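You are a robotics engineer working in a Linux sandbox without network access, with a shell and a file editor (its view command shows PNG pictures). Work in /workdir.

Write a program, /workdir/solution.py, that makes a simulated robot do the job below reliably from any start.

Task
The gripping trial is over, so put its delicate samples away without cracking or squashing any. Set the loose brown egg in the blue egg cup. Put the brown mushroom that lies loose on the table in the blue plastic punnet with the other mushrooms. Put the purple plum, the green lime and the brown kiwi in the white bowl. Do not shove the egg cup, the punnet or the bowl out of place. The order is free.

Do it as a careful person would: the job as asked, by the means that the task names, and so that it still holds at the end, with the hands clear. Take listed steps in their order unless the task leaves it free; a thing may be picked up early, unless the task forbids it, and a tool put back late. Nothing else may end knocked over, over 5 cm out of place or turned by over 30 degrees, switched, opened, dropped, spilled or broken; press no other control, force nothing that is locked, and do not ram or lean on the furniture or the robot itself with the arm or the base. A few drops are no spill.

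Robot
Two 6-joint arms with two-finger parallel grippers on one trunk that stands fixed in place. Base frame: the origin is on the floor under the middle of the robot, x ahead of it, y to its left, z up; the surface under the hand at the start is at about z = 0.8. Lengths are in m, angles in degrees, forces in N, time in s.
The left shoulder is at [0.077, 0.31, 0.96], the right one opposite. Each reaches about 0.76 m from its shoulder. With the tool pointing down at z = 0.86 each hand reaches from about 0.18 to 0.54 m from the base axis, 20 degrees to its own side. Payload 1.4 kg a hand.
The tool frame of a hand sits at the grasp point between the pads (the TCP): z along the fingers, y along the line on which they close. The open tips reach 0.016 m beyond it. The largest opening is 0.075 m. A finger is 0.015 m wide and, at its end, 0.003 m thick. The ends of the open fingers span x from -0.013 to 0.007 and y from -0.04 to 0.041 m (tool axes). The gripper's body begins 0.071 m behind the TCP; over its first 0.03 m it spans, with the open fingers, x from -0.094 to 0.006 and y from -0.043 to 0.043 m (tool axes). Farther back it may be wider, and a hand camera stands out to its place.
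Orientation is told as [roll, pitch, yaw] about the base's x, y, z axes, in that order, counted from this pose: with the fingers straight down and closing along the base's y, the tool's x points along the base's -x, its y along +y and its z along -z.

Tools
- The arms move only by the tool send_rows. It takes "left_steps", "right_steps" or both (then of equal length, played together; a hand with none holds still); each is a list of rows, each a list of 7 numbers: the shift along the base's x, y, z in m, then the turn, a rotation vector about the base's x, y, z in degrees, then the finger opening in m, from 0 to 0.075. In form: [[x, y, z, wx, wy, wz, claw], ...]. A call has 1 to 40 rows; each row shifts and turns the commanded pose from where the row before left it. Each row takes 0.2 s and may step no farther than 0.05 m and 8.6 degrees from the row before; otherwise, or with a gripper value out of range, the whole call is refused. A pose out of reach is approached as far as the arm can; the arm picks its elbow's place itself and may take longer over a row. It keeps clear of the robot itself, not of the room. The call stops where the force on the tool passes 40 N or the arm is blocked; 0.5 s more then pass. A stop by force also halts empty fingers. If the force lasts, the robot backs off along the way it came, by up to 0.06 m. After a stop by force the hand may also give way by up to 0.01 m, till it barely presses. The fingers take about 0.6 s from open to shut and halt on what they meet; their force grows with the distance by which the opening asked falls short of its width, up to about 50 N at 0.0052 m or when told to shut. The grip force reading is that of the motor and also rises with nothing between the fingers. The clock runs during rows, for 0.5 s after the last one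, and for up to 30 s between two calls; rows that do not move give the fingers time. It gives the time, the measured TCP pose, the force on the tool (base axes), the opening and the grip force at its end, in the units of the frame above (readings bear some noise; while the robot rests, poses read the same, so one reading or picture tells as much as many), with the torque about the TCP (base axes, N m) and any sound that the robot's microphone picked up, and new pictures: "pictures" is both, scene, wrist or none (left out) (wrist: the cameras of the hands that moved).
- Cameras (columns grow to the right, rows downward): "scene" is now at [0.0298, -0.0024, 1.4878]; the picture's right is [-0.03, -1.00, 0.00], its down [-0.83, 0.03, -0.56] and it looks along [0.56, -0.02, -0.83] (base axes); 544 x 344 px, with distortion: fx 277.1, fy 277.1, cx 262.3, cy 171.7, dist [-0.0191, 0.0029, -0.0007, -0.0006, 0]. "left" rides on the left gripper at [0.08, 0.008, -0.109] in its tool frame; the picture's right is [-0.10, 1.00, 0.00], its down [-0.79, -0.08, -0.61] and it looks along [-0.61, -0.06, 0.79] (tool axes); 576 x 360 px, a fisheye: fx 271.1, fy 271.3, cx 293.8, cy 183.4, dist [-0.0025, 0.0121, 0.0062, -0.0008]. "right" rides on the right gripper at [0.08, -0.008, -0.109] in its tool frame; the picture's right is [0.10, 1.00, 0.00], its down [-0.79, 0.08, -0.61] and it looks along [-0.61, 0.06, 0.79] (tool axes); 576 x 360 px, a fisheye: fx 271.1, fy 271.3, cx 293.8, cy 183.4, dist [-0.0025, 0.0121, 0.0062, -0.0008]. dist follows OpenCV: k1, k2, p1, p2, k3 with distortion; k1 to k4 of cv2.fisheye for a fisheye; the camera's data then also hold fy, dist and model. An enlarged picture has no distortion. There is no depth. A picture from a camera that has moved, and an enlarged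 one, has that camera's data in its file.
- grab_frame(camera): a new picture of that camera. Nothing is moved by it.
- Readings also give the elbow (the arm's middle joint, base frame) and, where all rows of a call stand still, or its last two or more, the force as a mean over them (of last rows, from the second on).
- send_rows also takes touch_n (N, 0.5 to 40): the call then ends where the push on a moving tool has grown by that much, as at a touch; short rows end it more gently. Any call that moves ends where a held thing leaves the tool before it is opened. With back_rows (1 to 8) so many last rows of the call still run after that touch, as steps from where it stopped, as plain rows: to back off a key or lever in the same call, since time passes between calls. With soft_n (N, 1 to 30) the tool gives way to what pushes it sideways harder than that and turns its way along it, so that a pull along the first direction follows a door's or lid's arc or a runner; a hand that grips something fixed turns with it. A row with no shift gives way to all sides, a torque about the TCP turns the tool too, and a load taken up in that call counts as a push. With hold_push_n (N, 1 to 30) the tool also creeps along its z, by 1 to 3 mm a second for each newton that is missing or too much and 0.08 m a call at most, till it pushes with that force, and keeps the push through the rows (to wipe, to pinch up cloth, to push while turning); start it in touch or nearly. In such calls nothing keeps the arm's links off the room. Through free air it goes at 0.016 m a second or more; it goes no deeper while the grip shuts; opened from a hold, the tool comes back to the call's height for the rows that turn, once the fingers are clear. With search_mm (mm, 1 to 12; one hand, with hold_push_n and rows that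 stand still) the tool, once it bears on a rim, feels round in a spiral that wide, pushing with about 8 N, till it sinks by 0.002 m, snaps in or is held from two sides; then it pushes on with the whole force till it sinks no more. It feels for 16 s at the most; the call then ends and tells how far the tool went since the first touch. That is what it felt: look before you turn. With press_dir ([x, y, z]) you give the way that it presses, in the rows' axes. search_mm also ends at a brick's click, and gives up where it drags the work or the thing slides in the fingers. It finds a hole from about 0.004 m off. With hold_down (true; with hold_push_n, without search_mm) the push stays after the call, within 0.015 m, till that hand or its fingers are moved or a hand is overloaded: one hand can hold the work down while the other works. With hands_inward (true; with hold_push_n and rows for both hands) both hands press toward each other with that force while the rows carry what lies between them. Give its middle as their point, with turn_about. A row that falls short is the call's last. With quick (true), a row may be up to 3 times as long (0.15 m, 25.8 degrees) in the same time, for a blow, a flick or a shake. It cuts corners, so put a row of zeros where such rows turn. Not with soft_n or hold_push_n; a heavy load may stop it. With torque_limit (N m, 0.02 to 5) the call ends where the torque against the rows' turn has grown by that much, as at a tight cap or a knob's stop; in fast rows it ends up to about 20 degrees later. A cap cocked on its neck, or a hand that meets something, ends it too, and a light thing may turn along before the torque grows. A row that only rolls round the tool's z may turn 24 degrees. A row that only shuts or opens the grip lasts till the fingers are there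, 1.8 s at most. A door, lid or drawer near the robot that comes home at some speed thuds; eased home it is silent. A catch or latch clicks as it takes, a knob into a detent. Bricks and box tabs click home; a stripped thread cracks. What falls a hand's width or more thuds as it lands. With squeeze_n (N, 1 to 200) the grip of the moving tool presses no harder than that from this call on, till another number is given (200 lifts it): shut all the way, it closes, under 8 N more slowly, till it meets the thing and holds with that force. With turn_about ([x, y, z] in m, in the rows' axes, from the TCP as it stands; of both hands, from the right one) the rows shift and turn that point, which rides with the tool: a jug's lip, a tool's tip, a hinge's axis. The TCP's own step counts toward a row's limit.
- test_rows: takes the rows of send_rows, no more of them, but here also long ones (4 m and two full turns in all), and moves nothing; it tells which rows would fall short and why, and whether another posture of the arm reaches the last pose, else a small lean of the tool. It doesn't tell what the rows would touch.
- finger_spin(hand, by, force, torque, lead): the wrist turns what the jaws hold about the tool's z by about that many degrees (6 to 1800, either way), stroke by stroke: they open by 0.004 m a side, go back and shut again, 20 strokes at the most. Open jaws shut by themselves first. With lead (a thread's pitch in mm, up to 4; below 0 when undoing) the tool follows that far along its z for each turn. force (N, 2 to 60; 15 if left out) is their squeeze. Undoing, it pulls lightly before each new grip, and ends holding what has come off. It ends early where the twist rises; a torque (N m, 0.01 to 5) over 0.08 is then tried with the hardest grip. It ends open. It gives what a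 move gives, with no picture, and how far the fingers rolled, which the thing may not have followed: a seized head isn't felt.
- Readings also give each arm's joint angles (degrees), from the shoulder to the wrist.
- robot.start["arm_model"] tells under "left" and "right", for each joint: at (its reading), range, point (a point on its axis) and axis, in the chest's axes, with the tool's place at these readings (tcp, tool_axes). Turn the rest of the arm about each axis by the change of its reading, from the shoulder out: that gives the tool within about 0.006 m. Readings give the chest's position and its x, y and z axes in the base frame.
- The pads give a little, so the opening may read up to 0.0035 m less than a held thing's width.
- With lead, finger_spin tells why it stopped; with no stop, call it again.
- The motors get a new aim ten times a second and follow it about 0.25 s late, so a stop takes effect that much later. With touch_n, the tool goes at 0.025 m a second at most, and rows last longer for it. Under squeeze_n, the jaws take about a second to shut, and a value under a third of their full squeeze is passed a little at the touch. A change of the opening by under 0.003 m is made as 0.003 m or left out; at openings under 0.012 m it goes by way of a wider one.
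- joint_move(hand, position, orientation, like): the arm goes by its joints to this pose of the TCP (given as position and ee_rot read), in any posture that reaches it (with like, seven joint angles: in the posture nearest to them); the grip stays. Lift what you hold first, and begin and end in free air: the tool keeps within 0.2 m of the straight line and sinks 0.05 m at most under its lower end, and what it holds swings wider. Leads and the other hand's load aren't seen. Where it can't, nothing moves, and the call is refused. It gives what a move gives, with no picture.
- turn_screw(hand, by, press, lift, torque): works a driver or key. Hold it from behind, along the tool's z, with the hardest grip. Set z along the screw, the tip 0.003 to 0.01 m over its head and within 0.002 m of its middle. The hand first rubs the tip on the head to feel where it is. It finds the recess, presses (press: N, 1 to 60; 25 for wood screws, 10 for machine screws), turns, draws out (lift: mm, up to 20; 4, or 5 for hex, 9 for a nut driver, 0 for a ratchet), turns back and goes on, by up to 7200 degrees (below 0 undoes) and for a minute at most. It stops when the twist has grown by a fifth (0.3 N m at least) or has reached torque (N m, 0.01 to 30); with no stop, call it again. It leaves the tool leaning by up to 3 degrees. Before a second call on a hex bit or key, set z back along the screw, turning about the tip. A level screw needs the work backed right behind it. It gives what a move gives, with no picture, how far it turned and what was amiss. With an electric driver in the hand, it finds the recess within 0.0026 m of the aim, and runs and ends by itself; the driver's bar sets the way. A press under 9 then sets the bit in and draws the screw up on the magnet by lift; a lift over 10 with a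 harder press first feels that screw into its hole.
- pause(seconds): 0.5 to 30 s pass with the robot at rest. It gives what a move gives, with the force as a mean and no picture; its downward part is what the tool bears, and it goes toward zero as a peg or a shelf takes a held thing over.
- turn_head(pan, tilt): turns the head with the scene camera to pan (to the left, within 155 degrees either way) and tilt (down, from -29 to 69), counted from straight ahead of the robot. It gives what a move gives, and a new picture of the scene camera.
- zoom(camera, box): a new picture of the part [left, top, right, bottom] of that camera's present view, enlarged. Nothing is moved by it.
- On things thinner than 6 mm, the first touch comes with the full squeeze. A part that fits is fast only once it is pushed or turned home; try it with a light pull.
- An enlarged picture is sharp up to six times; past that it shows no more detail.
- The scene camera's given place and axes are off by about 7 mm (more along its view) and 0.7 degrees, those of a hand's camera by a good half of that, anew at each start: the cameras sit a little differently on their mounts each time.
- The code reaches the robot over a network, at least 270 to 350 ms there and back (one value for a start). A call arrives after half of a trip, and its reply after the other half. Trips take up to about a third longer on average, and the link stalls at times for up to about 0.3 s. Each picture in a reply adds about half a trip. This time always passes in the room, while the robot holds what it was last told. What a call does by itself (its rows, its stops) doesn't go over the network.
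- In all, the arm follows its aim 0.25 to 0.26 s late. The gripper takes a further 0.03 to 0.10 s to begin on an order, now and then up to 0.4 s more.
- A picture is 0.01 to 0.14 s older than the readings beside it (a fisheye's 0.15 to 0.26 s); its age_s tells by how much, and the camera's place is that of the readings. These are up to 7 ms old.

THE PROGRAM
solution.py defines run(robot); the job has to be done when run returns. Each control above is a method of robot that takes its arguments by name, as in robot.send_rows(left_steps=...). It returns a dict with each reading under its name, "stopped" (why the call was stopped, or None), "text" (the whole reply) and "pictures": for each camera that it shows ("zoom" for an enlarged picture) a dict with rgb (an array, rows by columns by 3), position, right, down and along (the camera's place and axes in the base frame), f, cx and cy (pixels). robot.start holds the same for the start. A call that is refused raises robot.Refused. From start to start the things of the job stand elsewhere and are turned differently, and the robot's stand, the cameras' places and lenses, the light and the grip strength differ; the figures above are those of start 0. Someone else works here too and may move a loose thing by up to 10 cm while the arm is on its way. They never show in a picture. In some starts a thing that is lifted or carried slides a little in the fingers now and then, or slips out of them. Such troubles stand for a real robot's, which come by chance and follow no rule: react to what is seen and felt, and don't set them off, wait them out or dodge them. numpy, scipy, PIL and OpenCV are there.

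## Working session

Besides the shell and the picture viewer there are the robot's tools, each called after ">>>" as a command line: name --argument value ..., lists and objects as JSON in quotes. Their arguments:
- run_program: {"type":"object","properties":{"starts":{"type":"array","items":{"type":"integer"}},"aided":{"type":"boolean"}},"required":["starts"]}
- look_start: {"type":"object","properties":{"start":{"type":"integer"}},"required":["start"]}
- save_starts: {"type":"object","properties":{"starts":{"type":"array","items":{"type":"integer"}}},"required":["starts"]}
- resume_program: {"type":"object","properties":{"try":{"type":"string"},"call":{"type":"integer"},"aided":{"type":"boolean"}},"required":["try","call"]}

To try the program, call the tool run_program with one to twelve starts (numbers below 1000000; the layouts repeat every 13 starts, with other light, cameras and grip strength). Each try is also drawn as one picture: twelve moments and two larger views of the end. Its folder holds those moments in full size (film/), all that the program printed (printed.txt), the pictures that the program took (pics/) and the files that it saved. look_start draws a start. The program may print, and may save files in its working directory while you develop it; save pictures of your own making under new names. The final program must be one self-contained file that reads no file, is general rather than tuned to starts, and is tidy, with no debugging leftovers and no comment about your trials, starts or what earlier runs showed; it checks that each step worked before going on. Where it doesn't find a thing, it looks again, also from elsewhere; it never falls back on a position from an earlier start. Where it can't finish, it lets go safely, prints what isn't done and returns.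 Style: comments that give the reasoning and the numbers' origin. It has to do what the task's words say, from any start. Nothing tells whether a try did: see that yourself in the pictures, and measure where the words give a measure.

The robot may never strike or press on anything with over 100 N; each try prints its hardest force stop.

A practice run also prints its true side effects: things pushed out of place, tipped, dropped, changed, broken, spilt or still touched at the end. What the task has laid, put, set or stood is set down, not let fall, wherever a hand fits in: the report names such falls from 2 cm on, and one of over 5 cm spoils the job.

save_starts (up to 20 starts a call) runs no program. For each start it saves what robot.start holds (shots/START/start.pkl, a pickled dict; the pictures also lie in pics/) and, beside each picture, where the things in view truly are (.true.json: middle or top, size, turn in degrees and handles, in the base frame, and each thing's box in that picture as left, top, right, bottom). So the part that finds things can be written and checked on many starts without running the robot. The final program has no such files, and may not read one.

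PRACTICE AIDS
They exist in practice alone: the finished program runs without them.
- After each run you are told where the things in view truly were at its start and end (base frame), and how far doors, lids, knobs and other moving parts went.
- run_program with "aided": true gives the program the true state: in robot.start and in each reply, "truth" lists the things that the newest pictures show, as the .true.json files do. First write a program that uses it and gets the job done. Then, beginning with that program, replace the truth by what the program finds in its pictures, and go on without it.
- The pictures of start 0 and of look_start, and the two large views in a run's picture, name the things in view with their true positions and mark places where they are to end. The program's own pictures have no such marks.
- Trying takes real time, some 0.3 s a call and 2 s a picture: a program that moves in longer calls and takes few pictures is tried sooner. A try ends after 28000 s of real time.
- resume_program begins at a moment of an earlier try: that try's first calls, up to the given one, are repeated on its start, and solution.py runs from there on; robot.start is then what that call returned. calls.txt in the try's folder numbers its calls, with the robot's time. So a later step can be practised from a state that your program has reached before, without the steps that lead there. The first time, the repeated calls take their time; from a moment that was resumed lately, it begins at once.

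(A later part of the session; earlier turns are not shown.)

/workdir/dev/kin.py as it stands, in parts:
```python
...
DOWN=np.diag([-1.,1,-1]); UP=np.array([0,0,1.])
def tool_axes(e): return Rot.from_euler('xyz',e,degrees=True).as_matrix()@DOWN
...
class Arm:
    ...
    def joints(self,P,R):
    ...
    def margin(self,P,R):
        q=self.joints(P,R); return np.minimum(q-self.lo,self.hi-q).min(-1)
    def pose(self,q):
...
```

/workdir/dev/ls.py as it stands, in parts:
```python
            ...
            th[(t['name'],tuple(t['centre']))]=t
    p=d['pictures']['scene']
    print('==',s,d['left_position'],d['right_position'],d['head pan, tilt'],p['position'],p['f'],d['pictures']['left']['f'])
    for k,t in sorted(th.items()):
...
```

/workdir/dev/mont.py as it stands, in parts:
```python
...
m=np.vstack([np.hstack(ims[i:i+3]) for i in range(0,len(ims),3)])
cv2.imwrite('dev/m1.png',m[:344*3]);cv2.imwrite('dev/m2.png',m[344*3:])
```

>>> run_program --starts '[0]'

```text
start 0: the program ran to its end; ended at 33 s after 16 calls; force stops 0; side effects: none; picture: runs/003_start0/film.png
truly, at the start (base frame, m): egg middle [0.486, 0.345, 0.819], turned 170.0 degrees; egg cup middle [0.469, 0.204, 0.831], turned -169.0 degrees; brown mushroom middle [0.377, 0.164, 0.819], turned -33.0 degrees; mushroom punnet middle [0.578, 0.07, 0.825], turned -90.0 degrees; plum middle [0.553, -0.389, 0.827]; cereal bowl middle [0.581, -0.185, 0.834], turned 90.0 degrees; lime middle [0.442, -0.404, 0.824]; kiwi middle [0.404, -0.179, 0.823]; small brown mushroom middle [0.553, 0.009, 0.821], turned -50.0 degrees; small brown mushroom middle [0.583, 0.045, 0.82], turned 42.0 degrees; white mushroom middle [0.62, 0.04, 0.818], turned -132.0 degrees; small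 brown mushroom middle [0.556, 0.133, 0.82], turned 109.0 degrees
truly, at the end (base frame, m): egg middle [0.486, 0.345, 0.819], turned 170.0 degrees; egg cup middle [0.469, 0.204, 0.831], turned -169.0 degrees; brown mushroom middle [0.377, 0.164, 0.819], turned -33.0 degrees; mushroom punnet middle [0.578, 0.07, 0.825], turned -90.0 degrees; plum middle [0.553, -0.389, 0.827]; cereal bowl middle [0.581, -0.185, 0.834], turned 90.0 degrees; lime middle [0.442, -0.404, 0.824]; kiwi middle [0.404, -0.179, 0.823]; small brown mushroom middle [0.553, 0.009, 0.821], turned -50.0 degrees; small brown mushroom middle [0.583, 0.045, 0.82], turned 42.0 degrees; small brown mushroom middle [0.556, 0.133, 0.82], turned 109.0 degrees; white mushroom middle [0.62, 0.04, 0.818], turned -132.0 degrees; white mushroom middle [0.598, 0.105, 0.819], turned 10.0 degrees
1.5 [0.349, 0.5059, 0.9758] [0.3517 0.5072 0.9816] None 0.0749
3.2 [0.3968, -0.303, 0.9706] [ 0.3976 -0.3028  0.9747] None 0.0749
5.7 [0.2475, -0.6015, 0.9936] [0.25, -0.6, 1.0] None 0.0749
10.5 [0.4006, 0.302, 1.099] [0.4, 0.3, 1.1] None 0.0749
16.7 [0.382, -0.0176, 1.1045] [ 0.38 -0.02  1.1 ] None 0.0749
20.7 [0.3815, -0.0186, 1.1047] [ 0.38 -0.02  1.1 ] None 0.0449
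26.5 [0.3815, -0.0201, 1.0994] [ 0.38 -0.02  1.1 ] None 0.0749
30.3 [0.3815, -0.0199, 1.0993] [ 0.38 -0.02  1.1 ] None 0.0449
```

```bash
cd /workdir; cat > dev/t.py <<'E'
import sys;sys.path.insert(0,'dev')
from kin import *
import pickle,cv2
log=pickle.load(open('runs/003_start0/log.pkl','rb'))
out=[]
for i,(r,z) in enumerate(log):
    p=z['pictures']['zoom'];P=np.array(r['left_position']);R=tool_axes(r['left_ee_rot'])
    S=2600
    zz,aa=np.meshgrid(np.arange(-0.24,0.04,1/S),np.arange(-0.13,0.13,1/S))
    X=P+zz[...,None]*R[:,2]+aa[...,None]*R[:,0 if i<2 else 1]+(0 if i<2 else -0.02*R[:,0])
    d=X-p['position'];w=d@p['along']
    u=p['cx']+p['f']*(d@p['right'])/w;v=p['cy']+p['f']*(d@p['down'])/w
    im=cv2.remap(p['rgb'][...,::-1].copy(),u.astype('f4'),v.astype('f4'),cv2.INTER_CUBIC)
    im=(255*(im/255.)**0.6).astype('u1')
    for k in range(-24,5,2):
        x=int((k/100+0.24)*S);cv2.line(im,(x,0),(x,999),(0,255,255) if k==0 else (0,160,0),1);cv2.putText(im,str(k),(x+2,12),0,0.4,(0,0,255))
    for k in range(-12,13,2):
        y=int((k/100+0.13)*S);cv2.line(im,(0,y),(999,y),(0,255,255) if k==0 else (0,160,0),1);cv2.putText(im,str(k),(2,y-2),0,0.4,(0,0,255))
    out.append(im)
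cv2.imwrite('dev/m1.png',np.vstack([np.hstack(out[:2]),np.hstack(out[2:])]))
E
python3 dev/t.py
```

```text
(no output)
```

View /workdir/dev/m1.png

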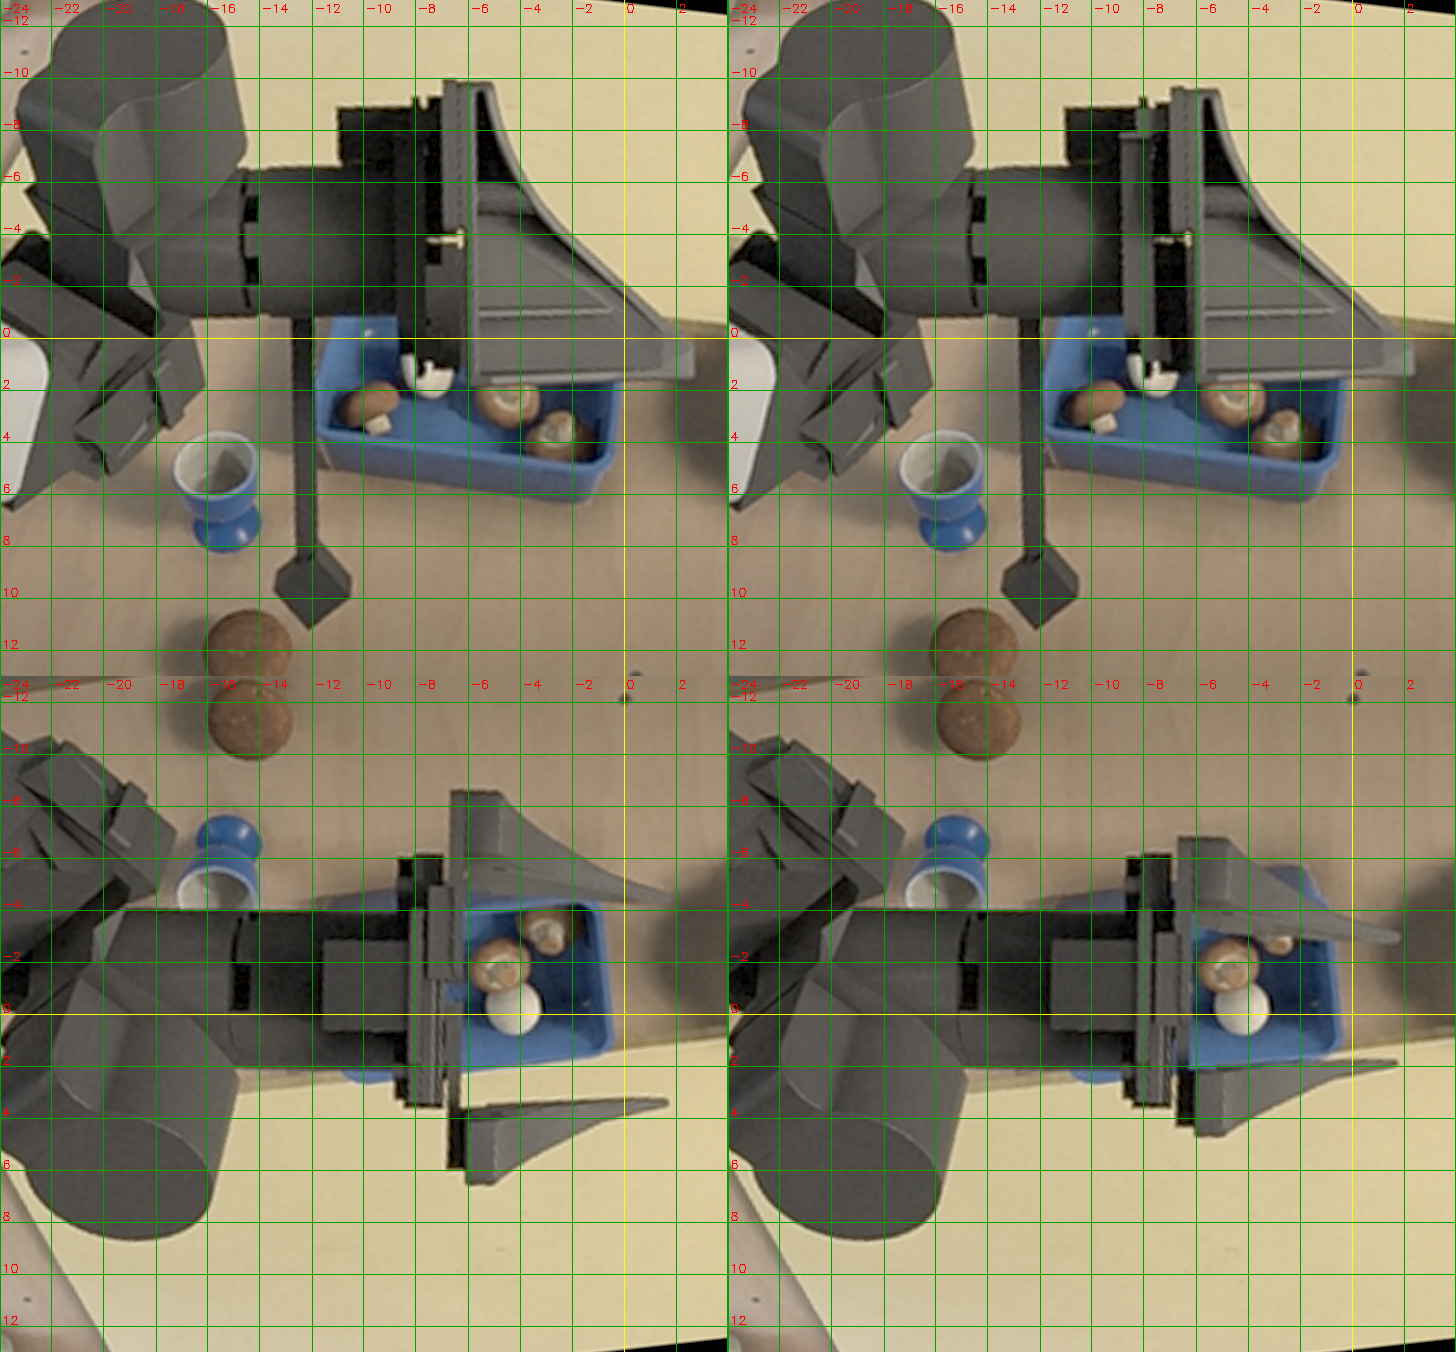

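```bash
cd /workdir
cat > dev/plan0.py <<'E'
import sys;sys.path.insert(0,'dev')
from kin import *
import pickle,json
np.set_printoptions(precision=3,suppress=True,linewidth=150)
st=pickle.load(open('shots/0/start.pkl','rb'))
A={h:Arm(st['arm_model'][h],np.array(st['chest position'])) for h in('left','right')}
def hand(op):
    pts=[]
    for z,xb,th in ((.016,-.006,.003),(0,-.018,.008),(-.02,-.037,.017),(-.035,-.052,.024),(-.05,-.075,.035),(-.062,-.098,.035)):
        for x in (.007,(xb+.007)/2,xb):
            for y in (op/2,op/2+th):
                for s in(1,-1): pts.append((x,s*y,z,0))
    pts+=[(.087,0,-.118,.02),(.05,0,-.122,.006),(-.044,0,-.12,.03),(-.044,0,-.18,.05),(-.085,0,-.1,.02)]
    return np.array(pts)
def orient(yaw,pitch,roll):
    # yaw about z, roll about heading, pitch (forward +) about the closing axis
    e=np.stack(np.broadcast_arrays(yaw,roll,-np.asarray(pitch)),-1).astype(float)
    return Rot.from_euler('ZXY',e.reshape(-1,3),degrees=True).as_matrix()@DOWN, e.reshape(-1,3)
def low(P,R,H): return (P[2]+R[:,2,:]@H[:,:3].T-H[:,3])[:,H[:,2]<-0.01].min(1)-0.8
H=hand(0.062)
def eggplan(egg,ayaw,cup,arm):
    y,p,r=np.meshgrid([ayaw,ayaw+180],np.arange(-45,50,5),np.arange(-30,31,10),indexing='ij')
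    R1,e1=orient(y,p,r); P1=np.array([*egg,0.822])
    ok1=(arm.margin(P1,R1)>5)&(arm.margin(P1+[0,0,.06],R1)>5)&(low(P1,R1,H)>0.012)
    y,p=np.meshgrid(np.arange(-180,180,10),np.arange(-70,71,5),indexing='ij')
    R2,e2=orient(y,p,0*y); P2=np.array([*cup,0.875])
    ok2=(arm.margin(P2,R2)>5)&(arm.margin(P2+[0,0,.05],R2)>5)&(low(P2,R2,H)>0.022)
    if not ok1.any() or not ok2.any(): return None
    d=np.abs(np.abs(e1[ok1][:,2,None]-e2[ok2][None,:,2])-90)
    c=d+0.1*np.abs(e1[ok1][:,1,None])+0.05*np.abs(e1[ok1][:,2,None])
    i,j=np.unravel_index(c.argmin(),c.shape)
    return d[i,j],e1[ok1][i],e2[ok2][j]
for egg,cup in (((.486,.345),(.469,.204)),((.606,.235),(.597,.389)),((.626,.366),(.639,.443)),((.412,.438),(.432,.351)),((.47,.333),(.667,.366)),((.522,.222),(.644,.322))):
    print(egg,cup)
    for a in range(-90,90,20): print('  ',a,eggplan(egg,a,cup,A['left']))
E
python3 dev/plan0.py | sed 's/np.float64//g; s/array//g'
```

```text
(0.486, 0.345) (0.469, 0.204)
   -90 ((0.0), ([-90.,   0.,  25.]), ([-90.,   0., -65.]))
   -70 ((0.0), ([-70.,   0.,  25.]), ([-90.,   0., -65.]))
   -50 ((0.0), ([130.,   0.,  25.]), ([-90.,   0., -65.]))
   -30 ((0.0), ([-30.,   0., -35.]), ([-130.,    0.,   55.]))
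   -10 ((0.0), ([-10.,   0., -35.]), ([-130.,    0.,   55.]))
   10 ((0.0), ([ 10.,   0., -35.]), ([-130.,    0.,   55.]))
   30 ((0.0), ([ 30.,   0., -35.]), ([-130.,    0.,   55.]))
   50 ((0.0), ([ 50.,   0., -35.]), ([-130.,    0.,   55.]))
   70 ((0.0), ([250.,   0.,  25.]), ([-90.,   0., -65.]))
(0.606, 0.235) (0.597, 0.389)
   -90 ((0.0), ([ 90., -10.,  25.]), ([-60.,   0., -65.]))
   -70 ((0.0), ([110.,   0.,  25.]), ([-60.,   0., -65.]))
   -50 ((0.0), ([-50.,   0., -35.]), ([-110.,    0.,   55.]))
   -30 ((0.0), ([-30.,   0., -35.]), ([-110.,    0.,   55.]))
   -10 ((0.0), ([-10.,   0., -35.]), ([-110.,    0.,   55.]))
   10 ((0.0), ([ 10.,   0., -35.]), ([-110.,    0.,   55.]))
   30 ((0.0), ([ 30.,   0., -35.]), ([-110.,    0.,   55.]))
   50 ((0.0), ([ 50.,   0., -35.]), ([-110.,    0.,   55.]))
   70 ((0.0), ([250.,  10.,  25.]), ([-60.,   0., -65.]))
(0.626, 0.366) (0.639, 0.443)
   -90 ((10.0), ([-90.,  20.,  15.]), ([-40.,   0., -65.]))
   -70 ((10.0), ([110., -20.,  15.]), ([-40.,   0., -65.]))
   -50 ((25.0), ([-50.,  30.,   0.]), ([-40.,   0., -65.]))
   -30 ((35.0), ([-30.,  30., -10.]), ([-40.,   0., -65.]))
   -10 ((45.0), ([-10.,  30., -20.]), ([-40.,   0., -65.]))
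   10 ((50.0), ([ 10., -10., -25.]), ([-40.,   0., -65.]))
   30 ((40.0), ([ 30., -30., -15.]), ([-40.,   0., -65.]))
   50 ((30.0), ([ 50., -30.,  -5.]), ([-40.,   0., -65.]))
   70 ((0.0), ([250.,   0.,  30.]), ([-40.,   0., -60.]))
(0.412, 0.438) (0.432, 0.351)
   -90 ((0.0), ([-90.,   0.,  25.]), ([-70.,   0., -65.]))
   -70 ((0.0), ([-70.,   0.,  25.]), ([-70.,   0., -65.]))
   -50 ((0.0), ([-50.,   0.,  25.]), ([-70.,   0., -65.]))
   -30 ((0.0), ([-30.,   0., -35.]), ([-120.,    0.,   55.]))
   -10 ((0.0), ([-10.,   0., -35.]), ([-120.,    0.,   55.]))
   10 ((0.0), ([ 10.,   0., -35.]), ([-120.,    0.,   55.]))
   30 ((0.0), ([ 30.,   0., -35.]), ([-120.,    0.,   55.]))
   50 ((0.0), ([ 50.,   0., -35.]), ([-120.,    0.,   55.]))
   70 ((0.0), ([ 70.,   0., -35.]), ([-120.,    0.,   55.]))
(0.47, 0.333) (0.667, 0.366)
   -90 ((0.0), ([-90.,   0.,  25.]), ([-50.,   0., -65.]))
   -70 ((0.0), ([-70.,   0.,  25.]), ([-50.,   0., -65.]))
   -50 ((0.0), ([130.,   0.,  25.]), ([-50.,   0., -65.]))
   -30 ((10.0), ([-30.,  10.,  15.]), ([-50.,   0., -65.]))
   -10 ((15.0), ([-10.,  20.,  10.]), ([-50.,   0., -65.]))
   10 ((20.0), ([10.,  0.,  5.]), ([-50.,   0., -65.]))
   30 ((10.0), ([ 30., -20.,  15.]), ([-50.,   0., -65.]))
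   50 ((5.0), ([ 50., -10.,  20.]), ([-50.,   0., -65.]))
   70 ((0.0), ([250.,   0.,  25.]), ([-50.,   0., -65.]))
(0.522, 0.222) (0.644, 0.322)
   -90 ((0.0), ([90.,  0., 25.]), ([-60.,   0., -65.]))
   -70 ((0.0), ([110.,   0.,  25.]), ([-60.,   0., -65.]))
   -50 ((0.0), ([-50.,   0., -35.]), ([120.,   0.,  55.]))
   -30 ((0.0), ([-30.,   0., -35.]), ([120.,   0.,  55.]))
   -10 ((0.0), ([-10.,   0., -35.]), ([120.,   0.,  55.]))
   10 ((0.0), ([ 10.,   0., -35.]), ([120.,   0.,  55.]))
   30 ((0.0), ([ 30.,   0., -35.]), ([120.,   0.,  55.]))
   50 ((0.0), ([230.,   0.,  25.]), ([-60.,   0., -65.]))
   70 ((0.0), ([250.,   0.,  25.]), ([-60.,   0., -65.]))
```

```bash
cd /workdir; cat dev/kin.py > solution.py; cat >> solution.py <<'E'
import pickle
def orient(yaw,pitch,roll=0): return Rot.from_euler('ZXY',[yaw,roll,-pitch],degrees=True).as_matrix()@DOWN
def run(robot):
    log=[]
    st=robot.start
    A={h:Arm(st['arm_model'][h],np.array(st['chest position'])) for h in('left','right')}
    cmd={h:(np.array(st[h+'_position']),tool_axes(st[h+'_ee_rot'])) for h in('left','right')}
    def go(h,P,R,op=0.075,**kw):
        q0=A[h].joints(*cmd[h]);q1=A[h].joints(np.array(P),R)
        n=int(max(np.abs(q1-q0).sum()/8,2))
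        rows=[]
        for i in range(1,n+1):
            p,r=A[h].pose(q0+(q1-q0)*i/n)
            rows.append([*map(float,p-cmd[h][0]),*map(float,Rot.from_matrix(r@cmd[h][1].T).as_rotvec(degrees=True)),op]);cmd[h]=(p,r)
        for i in range(0,n,40): r=robot.send_rows(**{h+'_steps':rows[i:i+40]},**kw)
        return r
    for h,s in (('left',1),('right',-1)):
        go(h,cmd[h][0]+[0,0,0.09],cmd[h][1])
    go('left',[0.25,0.6,0.98],tool_axes([0,0,50]))
    r=go('right',[0.25,-0.6,0.98],tool_axes([0,0,-50]),pictures='scene')
    T=lambda r,n:[t for t in r['truth'] if t['name']==n][0]
    k=T(r,'kiwi');c=np.array(k['corners']);d=c[0]-c[2];yaw=np.degrees(np.arctan2(d[1],d[0]));yaw=(yaw+90)%180-90
    P=np.array(k['centre'])+[0,0,0.004];R=orient(yaw,10);h='right'
    print('yaw',yaw,A[h].margin(P,R))
    go(h,P+[0,0,.12],R)
    for dz in (.08,.04,0.02,0): r=go(h,P+[0,0,dz],R,pictures='wrist');log.append(('down',r))
    r=go(h,cmd[h][0]+P-r[h+'_position'],R,pictures='wrist');log.append(('down',r))
    print(P,r[h+'_position'])
    r=robot.send_rows(right_steps=[[0,0,0,0,0,0,0]],squeeze_n=4,pictures='wrist');print(r['time'],r['right_opening'],r['right_grasp_force'],r['stopped']);log.append(('shut',r))
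    r=robot.pause(seconds=1);print(r['time'],r['right_opening'],r['right_grasp_force'],T(r,'kiwi'))
    r=go(h,P+[0,0,.11],R,0,pictures='both');log.append(('hold',r))
    for p,y,pi,ro in [((.4,-.3,.93),0,0,0),((.5,-.3,.93),0,20,0),((.65,-.3,.93),0,40,0),((.62,-.1,.95),20,40,0),((.5,0,.93),35,30,0),((.45,-.3,.93),80,0,0),((.45,-.3,.93),80,-30,0),((.45,-.3,.93),-80,-30,0),((.45,-.3,.93),-80,30,0),((.5,-.3,.95),0,60,0),((.4,-.3,.93),0,0,0)]:
        r=go(h,p,orient(y,pi,ro),0,pictures='both');log.append(('hold',r))
        print(r['time'],r['right_opening'],r['right_grasp_force'],r['stopped'])
    r=go(h,P+[0,0,.11],R,0);r=go(h,P+[0,0,.0],R,0);r=go(h,P,R,0.07);r=go(h,P+[0,0,.11],R,0.07)
    pickle.dump(log,open('log.pkl','wb'))
E
```

```text
(no output)
```

>>> run_program --starts '[0,6,11]' --aided true

```text
start 0: the program crashed; ended at 34 s after 17 calls; force stops 0; side effects: kiwi is still touched; picture: runs/004_start0/film.png
truly, at the start (base frame, m): egg middle [0.486, 0.345, 0.819], turned 170.0 degrees; egg cup middle [0.469, 0.204, 0.831], turned -169.0 degrees; brown mushroom middle [0.377, 0.164, 0.819], turned -33.0 degrees; mushroom punnet middle [0.578, 0.07, 0.825], turned -90.0 degrees; plum middle [0.553, -0.389, 0.827]; cereal bowl middle [0.581, -0.185, 0.834], turned 90.0 degrees; lime middle [0.442, -0.404, 0.824]; kiwi middle [0.404, -0.179, 0.823]; small brown mushroom middle [0.553, 0.009, 0.821], turned -50.0 degrees; small brown mushroom middle [0.583, 0.045, 0.82], turned 42.0 degrees; white mushroom middle [0.62, 0.04, 0.818], turned -132.0 degrees; small brown mushroom middle [0.556, 0.133, 0.82], turned 109.0 degrees
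truly, at the end (base frame, m): egg middle [0.486, 0.345, 0.819], turned 170.0 degrees; egg cup middle [0.469, 0.204, 0.831], turned -169.0 degrees; brown mushroom middle [0.377, 0.164, 0.819], turned -33.0 degrees; mushroom punnet middle [0.578, 0.07, 0.825], turned -90.0 degrees; plum middle [0.553, -0.389, 0.827]; cereal bowl middle [0.581, -0.185, 0.834], turned 90.0 degrees; lime middle [0.442, -0.404, 0.824]; kiwi middle [0.647, -0.298, 0.922]; small foam sheet middle [0.897, -0.404, 0.802], turned -90.0 degrees; small brown mushroom middle [0.553, 0.009, 0.821], turned -50.0 degrees; white mushroom middle [0.62, 0.04, 0.818], turned -132.0 degrees; small brown mushroom middle [0.583, 0.045, 0.82], turned 42.0 degrees; left soft finger tip middle [0.705, -0.704, 0.908], turned to -0.0 degrees (shut 0.0, open 40.0); left soft finger upper link middle [0.705, -0.703, 0.885], turned to -0.1 degrees (shut 0.0, open 40.0); left soft finger lower link middle [0.705, -0.703, 0.862], turned to -0.1 degrees (shut 0.0, open 40.0); white mushroom middle [0.598, 0.105, 0.819], turned 10.0 degrees
truly, parts that move: left soft finger tip turns from 0 (shut) to 40 (open) degrees: -0 at the start, -0 to -0 on the way, -0 at the end; left soft finger upper link turns from 0 (shut) to 40 (open) degrees: -0.1 at the start, -0.1 to -0.1 on the way, -0.1 at the end; left soft finger lower link turns from 0 (shut) to 40 (open) degrees: -0.1 at the start, -0.1 to -0.1 on the way, -0.1 at the end
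yaw -11.976132444203358 49.167605517016476
[ 0.404 -0.179  0.827] [0.4038, -0.1787, 0.8271]
22.4 0.0601 4.6 None
24.3 0.0601 4.2 {'name': 'kiwi', 'centre': [0.404, -0.179, 0.823], 'corners': [[0.437, -0.187, 0.822], [0.421, -0.152, 0.821], [0.372, -0.173, 0.82], [0.388, -0.206, 0.82]], 'top_z': 0.848}
29.1 0.0601 4.9 None
30.9 0.0601 4.1 None
33.5 0.0601 4.6 None
Traceback (most recent call last):
  File "solution.py", line 79, in run
    r=go(h,p,orient(y,pi,ro),0,pictures='both');log.append(('hold',r))
  File "solution.py", line 61, in go
    for i in range(0,n,40): r=robot.send_rows(**{h+'_steps':rows[i:i+40]},**kw)
                              ~~~~~~~~~~~~~~~^^^^^^^^^^^^^^^^^^^^^^^^^^^^^^^^^^
Refused: row 1 steps farther than a row can; nothing moved

start 6: the program crashed; ended at 34 s after 17 calls; force stops 0; side effects: kiwi is still touched; picture: runs/004_start6/film.png
truly, at the start (base frame, m): egg middle [0.468, 0.318, 0.819], turned -148.0 degrees; egg cup middle [0.618, 0.282, 0.831], turned 63.0 degrees; brown mushroom middle [0.451, 0.044, 0.819], turned 145.0 degrees; mushroom punnet middle [0.59, 0.086, 0.825], turned -90.0 degrees; plum middle [0.631, -0.36, 0.827]; cereal bowl middle [0.58, -0.144, 0.834], turned -90.0 degrees; lime middle [0.541, -0.379, 0.824]; kiwi middle [0.434, -0.121, 0.823]; small brown mushroom middle [0.565, 0.025, 0.821], turned -50.0 degrees; small brown mushroom middle [0.595, 0.061, 0.82], turned 42.0 degrees; small brown mushroom middle [0.568, 0.149, 0.82], turned 109.0 degrees; white mushroom middle [0.632, 0.056, 0.818], turned -132.0 degrees
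truly, at the end (base frame, m): egg middle [0.468, 0.318, 0.819], turned -148.0 degrees; egg cup middle [0.618, 0.282, 0.831], turned 63.0 degrees; brown mushroom middle [0.451, 0.044, 0.819], turned 145.0 degrees; mushroom punnet middle [0.59, 0.086, 0.825], turned -90.0 degrees; plum middle [0.631, -0.36, 0.827]; cereal bowl middle [0.58, -0.144, 0.834], turned -90.0 degrees; lime middle [0.541, -0.379, 0.824]; kiwi middle [0.645, -0.297, 0.925]; small foam sheet middle [0.909, -0.389, 0.802], turned -90.0 degrees; small brown mushroom middle [0.565, 0.025, 0.821], turned -50.0 degrees; white mushroom middle [0.632, 0.056, 0.818], turned -132.0 degrees; left soft finger tip middle [0.755, -0.654, 0.908], turned to -0.0 degrees (shut 0.0, open 40.0); left soft finger upper link middle [0.755, -0.653, 0.885], turned to -0.1 degrees (shut 0.0, open 40.0); small brown mushroom middle [0.595, 0.061, 0.82], turned 42.0 degrees; left soft finger lower link middle [0.755, -0.653, 0.862], turned to -0.1 degrees (shut 0.0, open 40.0); left soft finger root middle [0.755, -0.653, 0.839], turned to -0.2 degrees (shut 0.0, open 40.0)
truly, parts that move: gauge power key slides from 0 (shut) to 2 (open) mm: -0 at the start, -0 to -0 on the way, -0 at the end; gauge zero key slides from 0 (shut) to 2 (open) mm: -0 at the start, -0 to -0 on the way, -0 at the end; force gauge slides from 0 (shut) to 65 (open) mm: -0 at the start, -0 to -0 on the way, -0 at the end; left soft finger tip turns from 0 (shut) to 40 (open) degrees: -0 at the start, -0 to -0 on the way, -0 at the end; left soft finger upper link turns from 0 (shut) to 40 (open) degrees: -0.1 at the start, -0.1 to -0.1 on the way, -0.1 at the end; left soft finger lower link turns from 0 (shut) to 40 (open) degrees: -0.1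 at the start, -0.1 to -0.1 on the way, -0.1 at the end; left soft finger root turns from 0 (shut) to 40 (open) degrees: -0.2 at the start, -0.2 to -0.2 on the way, -0.2 at the end
yaw 23.87528085392752 44.222570424553986
[ 0.434 -0.121  0.827] [0.4337, -0.1204, 0.8265]
21.5 0.0581 4.2 None
23.5 0.0578 3.9 {'name': 'kiwi', 'centre': [0.435, -0.123, 0.823], 'corners': [[0.466, -0.112, 0.822], [0.435, -0.091, 0.821], [0.403, -0.134, 0.82], [0.435, -0.155, 0.82]], 'top_z': 0.848}
28.2 0.0578 3.9 None
30.0 0.0578 4.1 None
32.6 0.0578 3.7 None
Traceback (most recent call last):
  File "solution.py", line 79, in run
    r=go(h,p,orient(y,pi,ro),0,pictures='both');log.append(('hold',r))
  File "solution.py", line 61, in go
    for i in range(0,n,40): r=robot.send_rows(**{h+'_steps':rows[i:i+40]},**kw)
                              ~~~~~~~~~~~~~~~^^^^^^^^^^^^^^^^^^^^^^^^^^^^^^^^^^
Refused: row 1 steps farther than a row can; nothing moved

start 11: the program crashed; ended at 35 s after 17 calls; force stops 0; side effects: kiwi is still touched; picture: runs/004_start11/film.png
truly, at the start (base frame, m): egg middle [0.613, 0.182, 0.825], turned -68.0 degrees; egg cup middle [0.6, 0.29, 0.831], turned 50.0 degrees; brown mushroom middle [0.474, 0.111, 0.819], turned -130.0 degrees; mushroom punnet middle [0.588, 0.069, 0.825], turned -90.0 degrees; plum middle [0.561, -0.411, 0.827]; cereal bowl middle [0.578, -0.16, 0.834], turned -90.0 degrees; lime middle [0.456, -0.344, 0.824]; kiwi middle [0.448, -0.156, 0.823]; small brown mushroom middle [0.566, 0.132, 0.82], turned 109.0 degrees; white mushroom middle [0.608, 0.104, 0.819], turned 10.0 degrees; small brown mushroom middle [0.593, 0.045, 0.82], turned 43.0 degrees; small brown mushroom middle [0.562, 0.008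, 0.821], turned -50.0 degrees; white mushroom middle [0.63, 0.039, 0.818], turned -133.0 degrees
truly, at the end (base frame, m): egg middle [0.613, 0.182, 0.825], turned -68.0 degrees; egg cup middle [0.6, 0.29, 0.831], turned 50.0 degrees; brown mushroom middle [0.474, 0.111, 0.819], turned -130.0 degrees; mushroom punnet middle [0.588, 0.069, 0.825], turned -90.0 degrees; plum middle [0.561, -0.411, 0.827]; cereal bowl middle [0.578, -0.16, 0.834], turned -90.0 degrees; lime middle [0.456, -0.344, 0.824]; kiwi middle [0.643, -0.295, 0.927]; small foam sheet middle [0.907, -0.404, 0.802], turned -90.0 degrees; small brown mushroom middle [0.562, 0.008, 0.821], turned -50.0 degrees; white mushroom middle [0.63, 0.039, 0.818], turned -133.0 degrees; small brown mushroom middle [0.593, 0.045, 0.82], turned 43.0 degrees; white mushroom middle [0.608, 0.104, 0.819], turned 10.0 degrees; left soft finger tip middle [0.705, -0.704, 0.908], turned to -0.0 degrees (shut 0.0, open 40.0); left soft finger upper link middle [0.705, -0.703, 0.885], turned to -0.1 degrees (shut 0.0, open 40.0); left soft finger lower link middle [0.705, -0.703, 0.862], turned to -0.1 degrees (shut 0.0, open 40.0)
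truly, parts that move: force gauge slides from 0 (shut) to 65 (open) mm: -0 at the start, -0 to -0 on the way, -0 at the end; left soft finger tip turns from 0 (shut) to 40 (open) degrees: -0 at the start, -0 to -0 on the way, -0 at the end; left soft finger upper link turns from 0 (shut) to 40 (open) degrees: -0.1 at the start, -0.1 to -0.1 on the way, -0.1 at the end; left soft finger lower link turns from 0 (shut) to 40 (open) degrees: -0.1 at the start, -0.1 to -0.1 on the way, -0.1 at the end
yaw -19.249525872681744 42.204360682418645
[ 0.448 -0.156  0.827] [0.447, -0.1562, 0.8255]
22.5 0.0602 5.2 None
24.6 0.0602 4.9 {'name': 'kiwi', 'centre': [0.448, -0.156, 0.823], 'corners': [[0.48, -0.165, 0.82], [0.472, -0.134, 0.824], [0.415, -0.145, 0.822], [0.429, -0.181, 0.821]], 'top_z': 0.848}
29.8 0.0602 4.5 None
31.6 0.0602 4.3 None
34.2 0.0602 3.7 None
Traceback (most recent call last):
  File "solution.py", line 79, in run
    r=go(h,p,orient(y,pi,ro),0,pictures='both');log.append(('hold',r))
  File "solution.py", line 61, in go
    for i in range(0,n,40): r=robot.send_rows(**{h+'_steps':rows[i:i+40]},**kw)
                              ~~~~~~~~~~~~~~~^^^^^^^^^^^^^^^^^^^^^^^^^^^^^^^^^^
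Refused: row 1 steps farther than a row can; nothing moved
```

```bash
cd /workdir; python3 - <<'E'
s=open('solution.py').read()
s=s.replace("n=int(max(np.abs(q1-q0).sum()/8,2))","n=int(max(np.abs(q1-q0).sum()/8,2,np.linalg.norm(P-cmd[h][0])/0.025))")
s=s.replace("        print(r['time'],r['right_opening'],r['right_grasp_force'],r['stopped'])\n","")
open('solution.py','w').write(s)
E
```

```text
(no output)
```

>>> run_program --starts '[0,6,11]' --aided true

```text
start 0: the program ran to its end; ended at 80 s after 28 calls; force stops 0; side effects: none; picture: runs/005_start0/film.png
truly, at the start (base frame, m): egg middle [0.486, 0.345, 0.819], turned 170.0 degrees; egg cup middle [0.469, 0.204, 0.831], turned -169.0 degrees; brown mushroom middle [0.377, 0.164, 0.819], turned -33.0 degrees; mushroom punnet middle [0.578, 0.07, 0.825], turned -90.0 degrees; plum middle [0.553, -0.389, 0.827]; cereal bowl middle [0.581, -0.185, 0.834], turned 90.0 degrees; lime middle [0.442, -0.404, 0.824]; kiwi middle [0.404, -0.179, 0.823]; small brown mushroom middle [0.553, 0.009, 0.821], turned -50.0 degrees; small brown mushroom middle [0.583, 0.045, 0.82], turned 42.0 degrees; white mushroom middle [0.62, 0.04, 0.818], turned -132.0 degrees; small brown mushroom middle [0.556, 0.133, 0.82], turned 109.0 degrees
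truly, at the end (base frame, m): egg middle [0.486, 0.345, 0.819], turned 170.0 degrees; egg cup middle [0.469, 0.204, 0.831], turned -169.0 degrees; brown mushroom middle [0.377, 0.164, 0.819], turned -33.0 degrees; mushroom punnet middle [0.578, 0.07, 0.825], turned -90.0 degrees; plum middle [0.553, -0.389, 0.827]; cereal bowl middle [0.581, -0.185, 0.834], turned 90.0 degrees; lime middle [0.442, -0.404, 0.824]; kiwi middle [0.406, -0.18, 0.823]; small brown mushroom middle [0.553, 0.009, 0.821], turned -50.0 degrees; small brown mushroom middle [0.583, 0.045, 0.82], turned 42.0 degrees; white mushroom middle [0.62, 0.04, 0.818], turned -132.0 degrees; white mushroom middle [0.598, 0.105, 0.819], turned 10.0 degrees; small brown mushroom middle [0.556, 0.133, 0.82], turned 109.0 degrees
truly, parts that move: left soft finger tip turns from 0 (shut) to 40 (open) degrees: -0 at the start, -0 to -0 on the way, -0 at the end; left soft finger upper link turns from 0 (shut) to 40 (open) degrees: -0.1 at the start, -0.1 to -0.1 on the way, -0.1 at the end; left soft finger lower link turns from 0 (shut) to 40 (open) degrees: -0.1 at the start, -0.1 to -0.1 on the way, -0.1 at the end
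yaw -11.976132444203358 49.167605517016476
[ 0.404 -0.179  0.827] [0.4038, -0.1786, 0.8269]
23.3 0.0601 4.2 None
25.3 0.0601 4.4 {'name': 'kiwi', 'centre': [0.404, -0.179, 0.823], 'corners': [[0.437, -0.187, 0.822], [0.421, -0.152, 0.821], [0.372, -0.173, 0.82], [0.388, -0.206, 0.82]], 'top_z': 0.848}

start 6: the program ran to its end; ended at 81 s after 28 calls; force stops 0; side effects: none; picture: runs/005_start6/film.png
truly, at the start (base frame, m): egg middle [0.468, 0.318, 0.819], turned -148.0 degrees; egg cup middle [0.618, 0.282, 0.831], turned 63.0 degrees; brown mushroom middle [0.451, 0.044, 0.819], turned 145.0 degrees; mushroom punnet middle [0.59, 0.086, 0.825], turned -90.0 degrees; plum middle [0.631, -0.36, 0.827]; cereal bowl middle [0.58, -0.144, 0.834], turned -90.0 degrees; lime middle [0.541, -0.379, 0.824]; kiwi middle [0.434, -0.121, 0.823]; small brown mushroom middle [0.565, 0.025, 0.821], turned -50.0 degrees; small brown mushroom middle [0.595, 0.061, 0.82], turned 42.0 degrees; small brown mushroom middle [0.568, 0.149, 0.82], turned 109.0 degrees; white mushroom middle [0.632, 0.056, 0.818], turned -132.0 degrees
truly, at the end (base frame, m): egg middle [0.468, 0.318, 0.819], turned -148.0 degrees; egg cup middle [0.618, 0.282, 0.831], turned 63.0 degrees; brown mushroom middle [0.451, 0.044, 0.819], turned 145.0 degrees; mushroom punnet middle [0.59, 0.086, 0.825], turned -90.0 degrees; plum middle [0.631, -0.36, 0.827]; cereal bowl middle [0.58, -0.144, 0.834], turned -90.0 degrees; lime middle [0.541, -0.379, 0.824]; kiwi middle [0.435, -0.123, 0.823]; small brown mushroom middle [0.565, 0.025, 0.821], turned -50.0 degrees; small brown mushroom middle [0.595, 0.061, 0.82], turned 42.0 degrees; white mushroom middle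 [0.632, 0.056, 0.818], turned -132.0 degrees; white mushroom middle [0.61, 0.121, 0.819], turned 10.0 degrees; small brown mushroom middle [0.568, 0.149, 0.82], turned 109.0 degrees
truly, parts that move: gauge power key slides from 0 (shut) to 2 (open) mm: -0 at the start, -0 to -0 on the way, -0 at the end; gauge zero key slides from 0 (shut) to 2 (open) mm: -0 at the start, -0 to -0 on the way, -0 at the end; force gauge slides from 0 (shut) to 65 (open) mm: -0 at the start, -0 to -0 on the way, -0 at the end; left soft finger tip turns from 0 (shut) to 40 (open) degrees: -0 at the start, -0 to -0 on the way, -0 at the end; left soft finger upper link turns from 0 (shut) to 40 (open) degrees: -0.1 at the start, -0.1 to -0.1 on the way, -0.1 at the end; left soft finger lower link turns from 0 (shut) to 40 (open) degrees: -0.1 at the start, -0.1 to -0.1 on the way, -0.1 at the end; left soft finger root turns from 0 (shut) to 40 (open) degrees: -0.2 at the start, -0.2 to -0.2 on the way, -0.2 at the end
yaw 23.87528085392752 44.222570424553986
[ 0.434 -0.121  0.827] [0.4347, -0.1199, 0.8274]
23.6 0.0581 4.5 None
25.7 0.0578 3.7 {'name': 'kiwi', 'centre': [0.436, -0.122, 0.823], 'corners': [[0.467, -0.111, 0.821], [0.435, -0.09, 0.822], [0.404, -0.134, 0.822], [0.436, -0.154, 0.82]], 'top_z': 0.847}

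start 11: the program ran to its end; ended at 81 s after 28 calls; force stops 0; side effects: none; picture: runs/005_start11/film.png
truly, at the start (base frame, m): egg middle [0.613, 0.182, 0.825], turned -68.0 degrees; egg cup middle [0.6, 0.29, 0.831], turned 50.0 degrees; brown mushroom middle [0.474, 0.111, 0.819], turned -130.0 degrees; mushroom punnet middle [0.588, 0.069, 0.825], turned -90.0 degrees; plum middle [0.561, -0.411, 0.827]; cereal bowl middle [0.578, -0.16, 0.834], turned -90.0 degrees; lime middle [0.456, -0.344, 0.824]; kiwi middle [0.448, -0.156, 0.823]; small brown mushroom middle [0.566, 0.132, 0.82], turned 109.0 degrees; white mushroom middle [0.608, 0.104, 0.819], turned 10.0 degrees; small brown mushroom middle [0.593, 0.045, 0.82], turned 43.0 degrees; small brown mushroom middle [0.562, 0.008, 0.821], turned -50.0 degrees; white mushroom middle [0.63, 0.039, 0.818], turned -133.0 degrees
truly, at the end (base frame, m): egg middle [0.613, 0.182, 0.825], turned -68.0 degrees; egg cup middle [0.6, 0.29, 0.831], turned 50.0 degrees; brown mushroom middle [0.474, 0.111, 0.819], turned -130.0 degrees; mushroom punnet middle [0.588, 0.069, 0.825], turned -90.0 degrees; plum middle [0.561, -0.411, 0.827]; cereal bowl middle [0.578, -0.16, 0.834], turned -90.0 degrees; lime middle [0.456, -0.344, 0.824]; kiwi middle [0.449, -0.156, 0.823]; small brown mushroom middle [0.562, 0.008, 0.821], turned -50.0 degrees; small brown mushroom middle [0.593, 0.045, 0.82], turned 43.0 degrees; white mushroom middle [0.63, 0.039, 0.818], turned -133.0 degrees; white mushroom middle [0.608, 0.104, 0.819], turned 10.0 degrees; small brown mushroom middle [0.566, 0.132, 0.82], turned 109.0 degrees
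truly, parts that move: force gauge slides from 0 (shut) to 65 (open) mm: -0 at the start, -0 to -0 on the way, -0 at the end; left soft finger tip turns from 0 (shut) to 40 (open) degrees: -0 at the start, -0 to -0 on the way, -0 at the end; left soft finger upper link turns from 0 (shut) to 40 (open) degrees: -0.1 at the start, -0.1 to -0.1 on the way, -0.1 at the end; left soft finger lower link turns from 0 (shut) to 40 (open) degrees: -0.1 at the start, -0.1 to -0.1 on the way, -0.1 at the end
yaw -19.249525872681744 42.204360682418645
[ 0.448 -0.156  0.827] [0.4463, -0.1566, 0.8247]
24.2 0.0609 3.7 None
26.2 0.0609 3.0 {'name': 'kiwi', 'centre': [0.447, -0.156, 0.823], 'corners': [[0.479, -0.165, 0.82], [0.466, -0.131, 0.82], [0.415, -0.146, 0.822], [0.428, -0.182, 0.821]], 'top_z': 0.847}
```

```bash
cd /workdir; cat > dev/t.py <<'E'
import sys;sys.path.insert(0,'dev')
from kin import *
import pickle,cv2
np.set_printoptions(precision=1,suppress=True,linewidth=150)
T=lambda r,n:[t for t in r['truth'] if t['name']==n]
ims=[]
for s in (0,6,11):
    log=pickle.load(open(f'runs/005_start{s}/log.pkl','rb'))
    print(s);c0=None
    for k,r in log:
        t=T(r,'kiwi')
        if k=='down' or not t: continue
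        t=t[0];P=np.array(r['right_position']);R=tool_axes(r['right_ee_rot'])
        c=(np.array(t['corners'])-np.array(t['centre']))@R
        if c0 is None: c0=c;o0=R.T@(t['centre']-P)
        cc=c if np.abs(c-c0).max()<0.012 else None
        w=Rot.align_vectors(c,c0)[0].as_rotvec(degrees=True) if cc is not None else None
        print(P*100,r['right_ee_rot'],'tool off',R.T@(t['centre']-P)*1000,'base d',(t['centre']-P-R@o0)*1000,w,r['right_opening'])
    if s!=6: ims+= [log[i][1]['pictures']['right']['rgb'][...,::-1] for i in (0,4,6)]
cv2.imwrite('dev/m1.png',np.vstack([np.hstack(ims[:3]),np.hstack(ims[3:])]))
E
python3 dev/t.py
```

```text
0
[ 40.4 -17.9  82.7] [0.8, -10.4, -12.0] tool off [ 0.8 -0.3  3.7] base d [-0. -0. -0.] [-0. -0.  0.] 0.0601
[ 40.2 -17.9  92.7] [-0.2, -8.8, -11.7] tool off [ 0.4 -0.8  4.7] base d [ 0.4 -0.7 -0.9] [0.2 0.2 0. ] 0.0601
[ 39.6 -30.   93. ] [-0.3, -0.2, -0.3] tool off [0.4 0.8 4.5] base d [ 0.4  1.1 -0.8] [-4.1 -4.3  0.3] 0.0601
[ 49.6 -29.8  92.7] [-0.1, -19.3, 0.1] tool off [ 1.  -0.7  3.8] base d [-0.1 -0.4 -0.1] [1.6 3.6 1.7] 0.0601
[ 64.5 -29.9  92.7] [0.0, -38.8, 0.1] tool off [1.1 2.3 4.1] base d [ 0.   2.6 -0.5] [ 7.6 14.5  0.5] 0.0601
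[61.7 -9.9 95. ] [0.1, -39.7, 20.0] tool off [2.  0.6 4.8] base d [-0.5  0.8 -1.6] [ 0.  15.1  1.3] 0.0601
[50.1  0.1 91.8] [0.3, -28.5, 34.7] tool off [2.8 0.5 5.7] base d [-1.1  0.2 -2.6] [-1.8 14.2  3.1] 0.0601
[ 45.1 -29.8  92.5] [0.4, -0.2, 79.7] tool off [1.3 2.5 4.5] base d [-2.8  0.1 -0.8] None 0.0601
[ 45.  -29.9  92.8] [0.1, 28.6, 79.9] tool off [ 2.  -0.   3.8] base d [-0.4 -1.   0.5] None 0.0601
[ 44.9 -30.3  92.7] [0.1, 29.0, -79.3] tool off [-1.8  1.4  6.3] base d [ 1.8 -0.7 -3.6] None 0.0601
[ 44.8 -29.9  92.4] [-1.5, -29.3, -79.0] tool off [-2.2  1.4  5.5] base d [ 2.3 -3.2 -0.1] None 0.0601
[ 49.7 -29.9  93.9] [-0.1, -57.7, -0.2] tool off [2.8 1.6 3.3] base d [-1.4  1.9 -1.4] None 0.0601
[ 39.7 -30.   92.9] [0.0, -0.4, 0.0] tool off [0.1 1.1 4.3] base d [ 0.7  1.4 -0.6] [ 2.  -4.1 -0.7] 0.0601
6
[ 43.4 -12.1  82.6] [0.2, -10.5, 23.7] tool off [-1.  -1.8  3.2] base d [-0.  0.  0.] [-0.  0. -0.] 0.0581
[ 43.3 -12.1  92.7] [0.1, -8.5, 23.8] tool off [-0.4 -2.2  3.9] base d [-0.3 -0.6 -0.7] [ 1.6 -3.6 -0.2] 0.0578
[ 40.1 -29.9  92.6] [-0.3, 0.2, 0.2] tool off [-1.  -0.6  2.8] base d [-0.   1.2  0.4] [ 2.6 -9.  -0.1] 0.0578
[ 49.7 -29.9  92.7] [0.0, -19.3, 0.0] tool off [0.6 0.2 2.7] base d [-1.8  2.  -0.1] [1.  3.4 2. ] 0.0578
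[ 64.5 -29.8  92.8] [-0.1, -39.0, 0.1] tool off [1.9 0.1 4.3] base d [-1.6  1.9 -2.6] [ 5.5 14.8  0.3] 0.0578
[ 62.  -10.1  95.2] [0.1, -39.8, 19.8] tool off [ 2.1 -0.8  4.5] base d [-1.9  0.4 -3. ] [ 5.  14.4 -0.1] 0.0578
[49.9 -0.1 92. ] [0.0, -29.0, 34.8] tool off [ 2.8 -2.8  5.8] base d [-1.2 -2.  -4.1] [-1.9 14.5  1.8] 0.0578
[ 45.2 -29.8  92.4] [0.4, -0.2, 79.7] tool off [-3.1 -0.9  3. ] base d [-0.5  2.2  0.2] None 0.0578
[ 45.  -29.9  92.9] [-0.1, 28.7, 79.8] tool off [-0.6 -3.   1.6] base d [1.2 0.2 1.6] None 0.0578
[ 44.9 -30.2  92.9] [-0.1, 28.7, -79.2] tool off [-0.8 -0.1  3.7] base d [ 1.6  0.7 -0.3] None 0.0578
[ 44.9 -29.9  92.4] [-1.3, -29.4, -79.4] tool off [-1.8 -1.5  3.8] base d [ 0.5 -0.8 -0.1] None 0.0578
[ 49.7 -30.1  94. ] [-0.4, -58.0, -0.2] tool off [3.5 0.6 4.6] base d [-1.3  2.4 -4.6] None 0.0578
[ 39.8 -30.   92.9] [-0.1, -0.4, 0.2] tool off [-1.6 -0.8  2.3] base d [0.5 1.  0.9] [ 0.  -4.2  0.5] 0.0578
11
[ 44.7 -15.7  82.4] [0.4, -10.1, -19.1] tool off [0.5 1.1 1.3] base d [-0. -0.  0.] [-0.  0.  0.] 0.0609
[ 44.6 -15.6  92.7] [-0.9, -8.5, -18.9] tool off [0.9 1.  1.8] base d [-0.4  0.  -0.5] [0.1 0.1 0.4] 0.0609
[ 40.  -29.8  92.5] [-0.3, 0.4, 0.1] tool off [0.9 0.7 2.5] base d [-0.4 -0.4 -1.2] [ 0.2 -4.9  3.3] 0.0609
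[ 49.5 -29.8  92.6] [-0.1, -19.3, 0.1] tool off [ 1.5  0.7 -0.2] base d [-1.5 -0.4  1.1] [-4.1  3.8  3.5] 0.0609
[ 64.3 -29.8  92.6] [0.1, -38.7, -0.1] tool off [ 0.3  1.9 -1.5] base d [-1.6  0.8  2.4] [-4.  15.1 -0.3] 0.0609
[ 61.6 -10.1  94.1] [0.4, -38.8, 19.4] tool off [ 0.4  1.6 -0.7] base d [-1.3  0.1  1.7] [-3.9 15.  -0.4] 0.0609
[50.  -0.3 91.8] [0.2, -28.9, 34.6] tool off [1.2 2.5 2.1] base d [-1.1  1.  -1. ] [-3.8 14.7 -0.2] 0.0609
[ 45.  -29.7  92.3] [0.6, 0.0, 79.7] tool off [0.9 1.6 1.3] base d [-0.5 -0.3  0. ] None 0.0609
[ 44.9 -30.   92.8] [0.3, 29.1, 80.1] tool off [0.6 1.8 2.1] base d [-0.8 -0.3 -0.7] None 0.0609
[ 44.9 -30.1  92.7] [-0.2, 29.0, -79.5] tool off [-2.2  0.1  4.1] base d [-0.7 -1.2 -3.7] None 0.0609
[ 44.8 -30.   92.4] [-1.4, -29.4, -79.4] tool off [-0.8  1.2  1.7] base d [ 0.3 -1.3  0.3] None 0.0609
[ 49.5 -29.9  94. ] [-0.3, -58.1, -0.2] tool off [-1.   0.9 -3.2] base d [-3.1 -0.2  3.7] None 0.0609
[ 39.7 -30.   92.9] [0.0, -0.3, -0.2] tool off [1.3 0.8 2.8] base d [-0.8 -0.3 -1.5] [-0.5 -4.2  3.5] 0.0609
```

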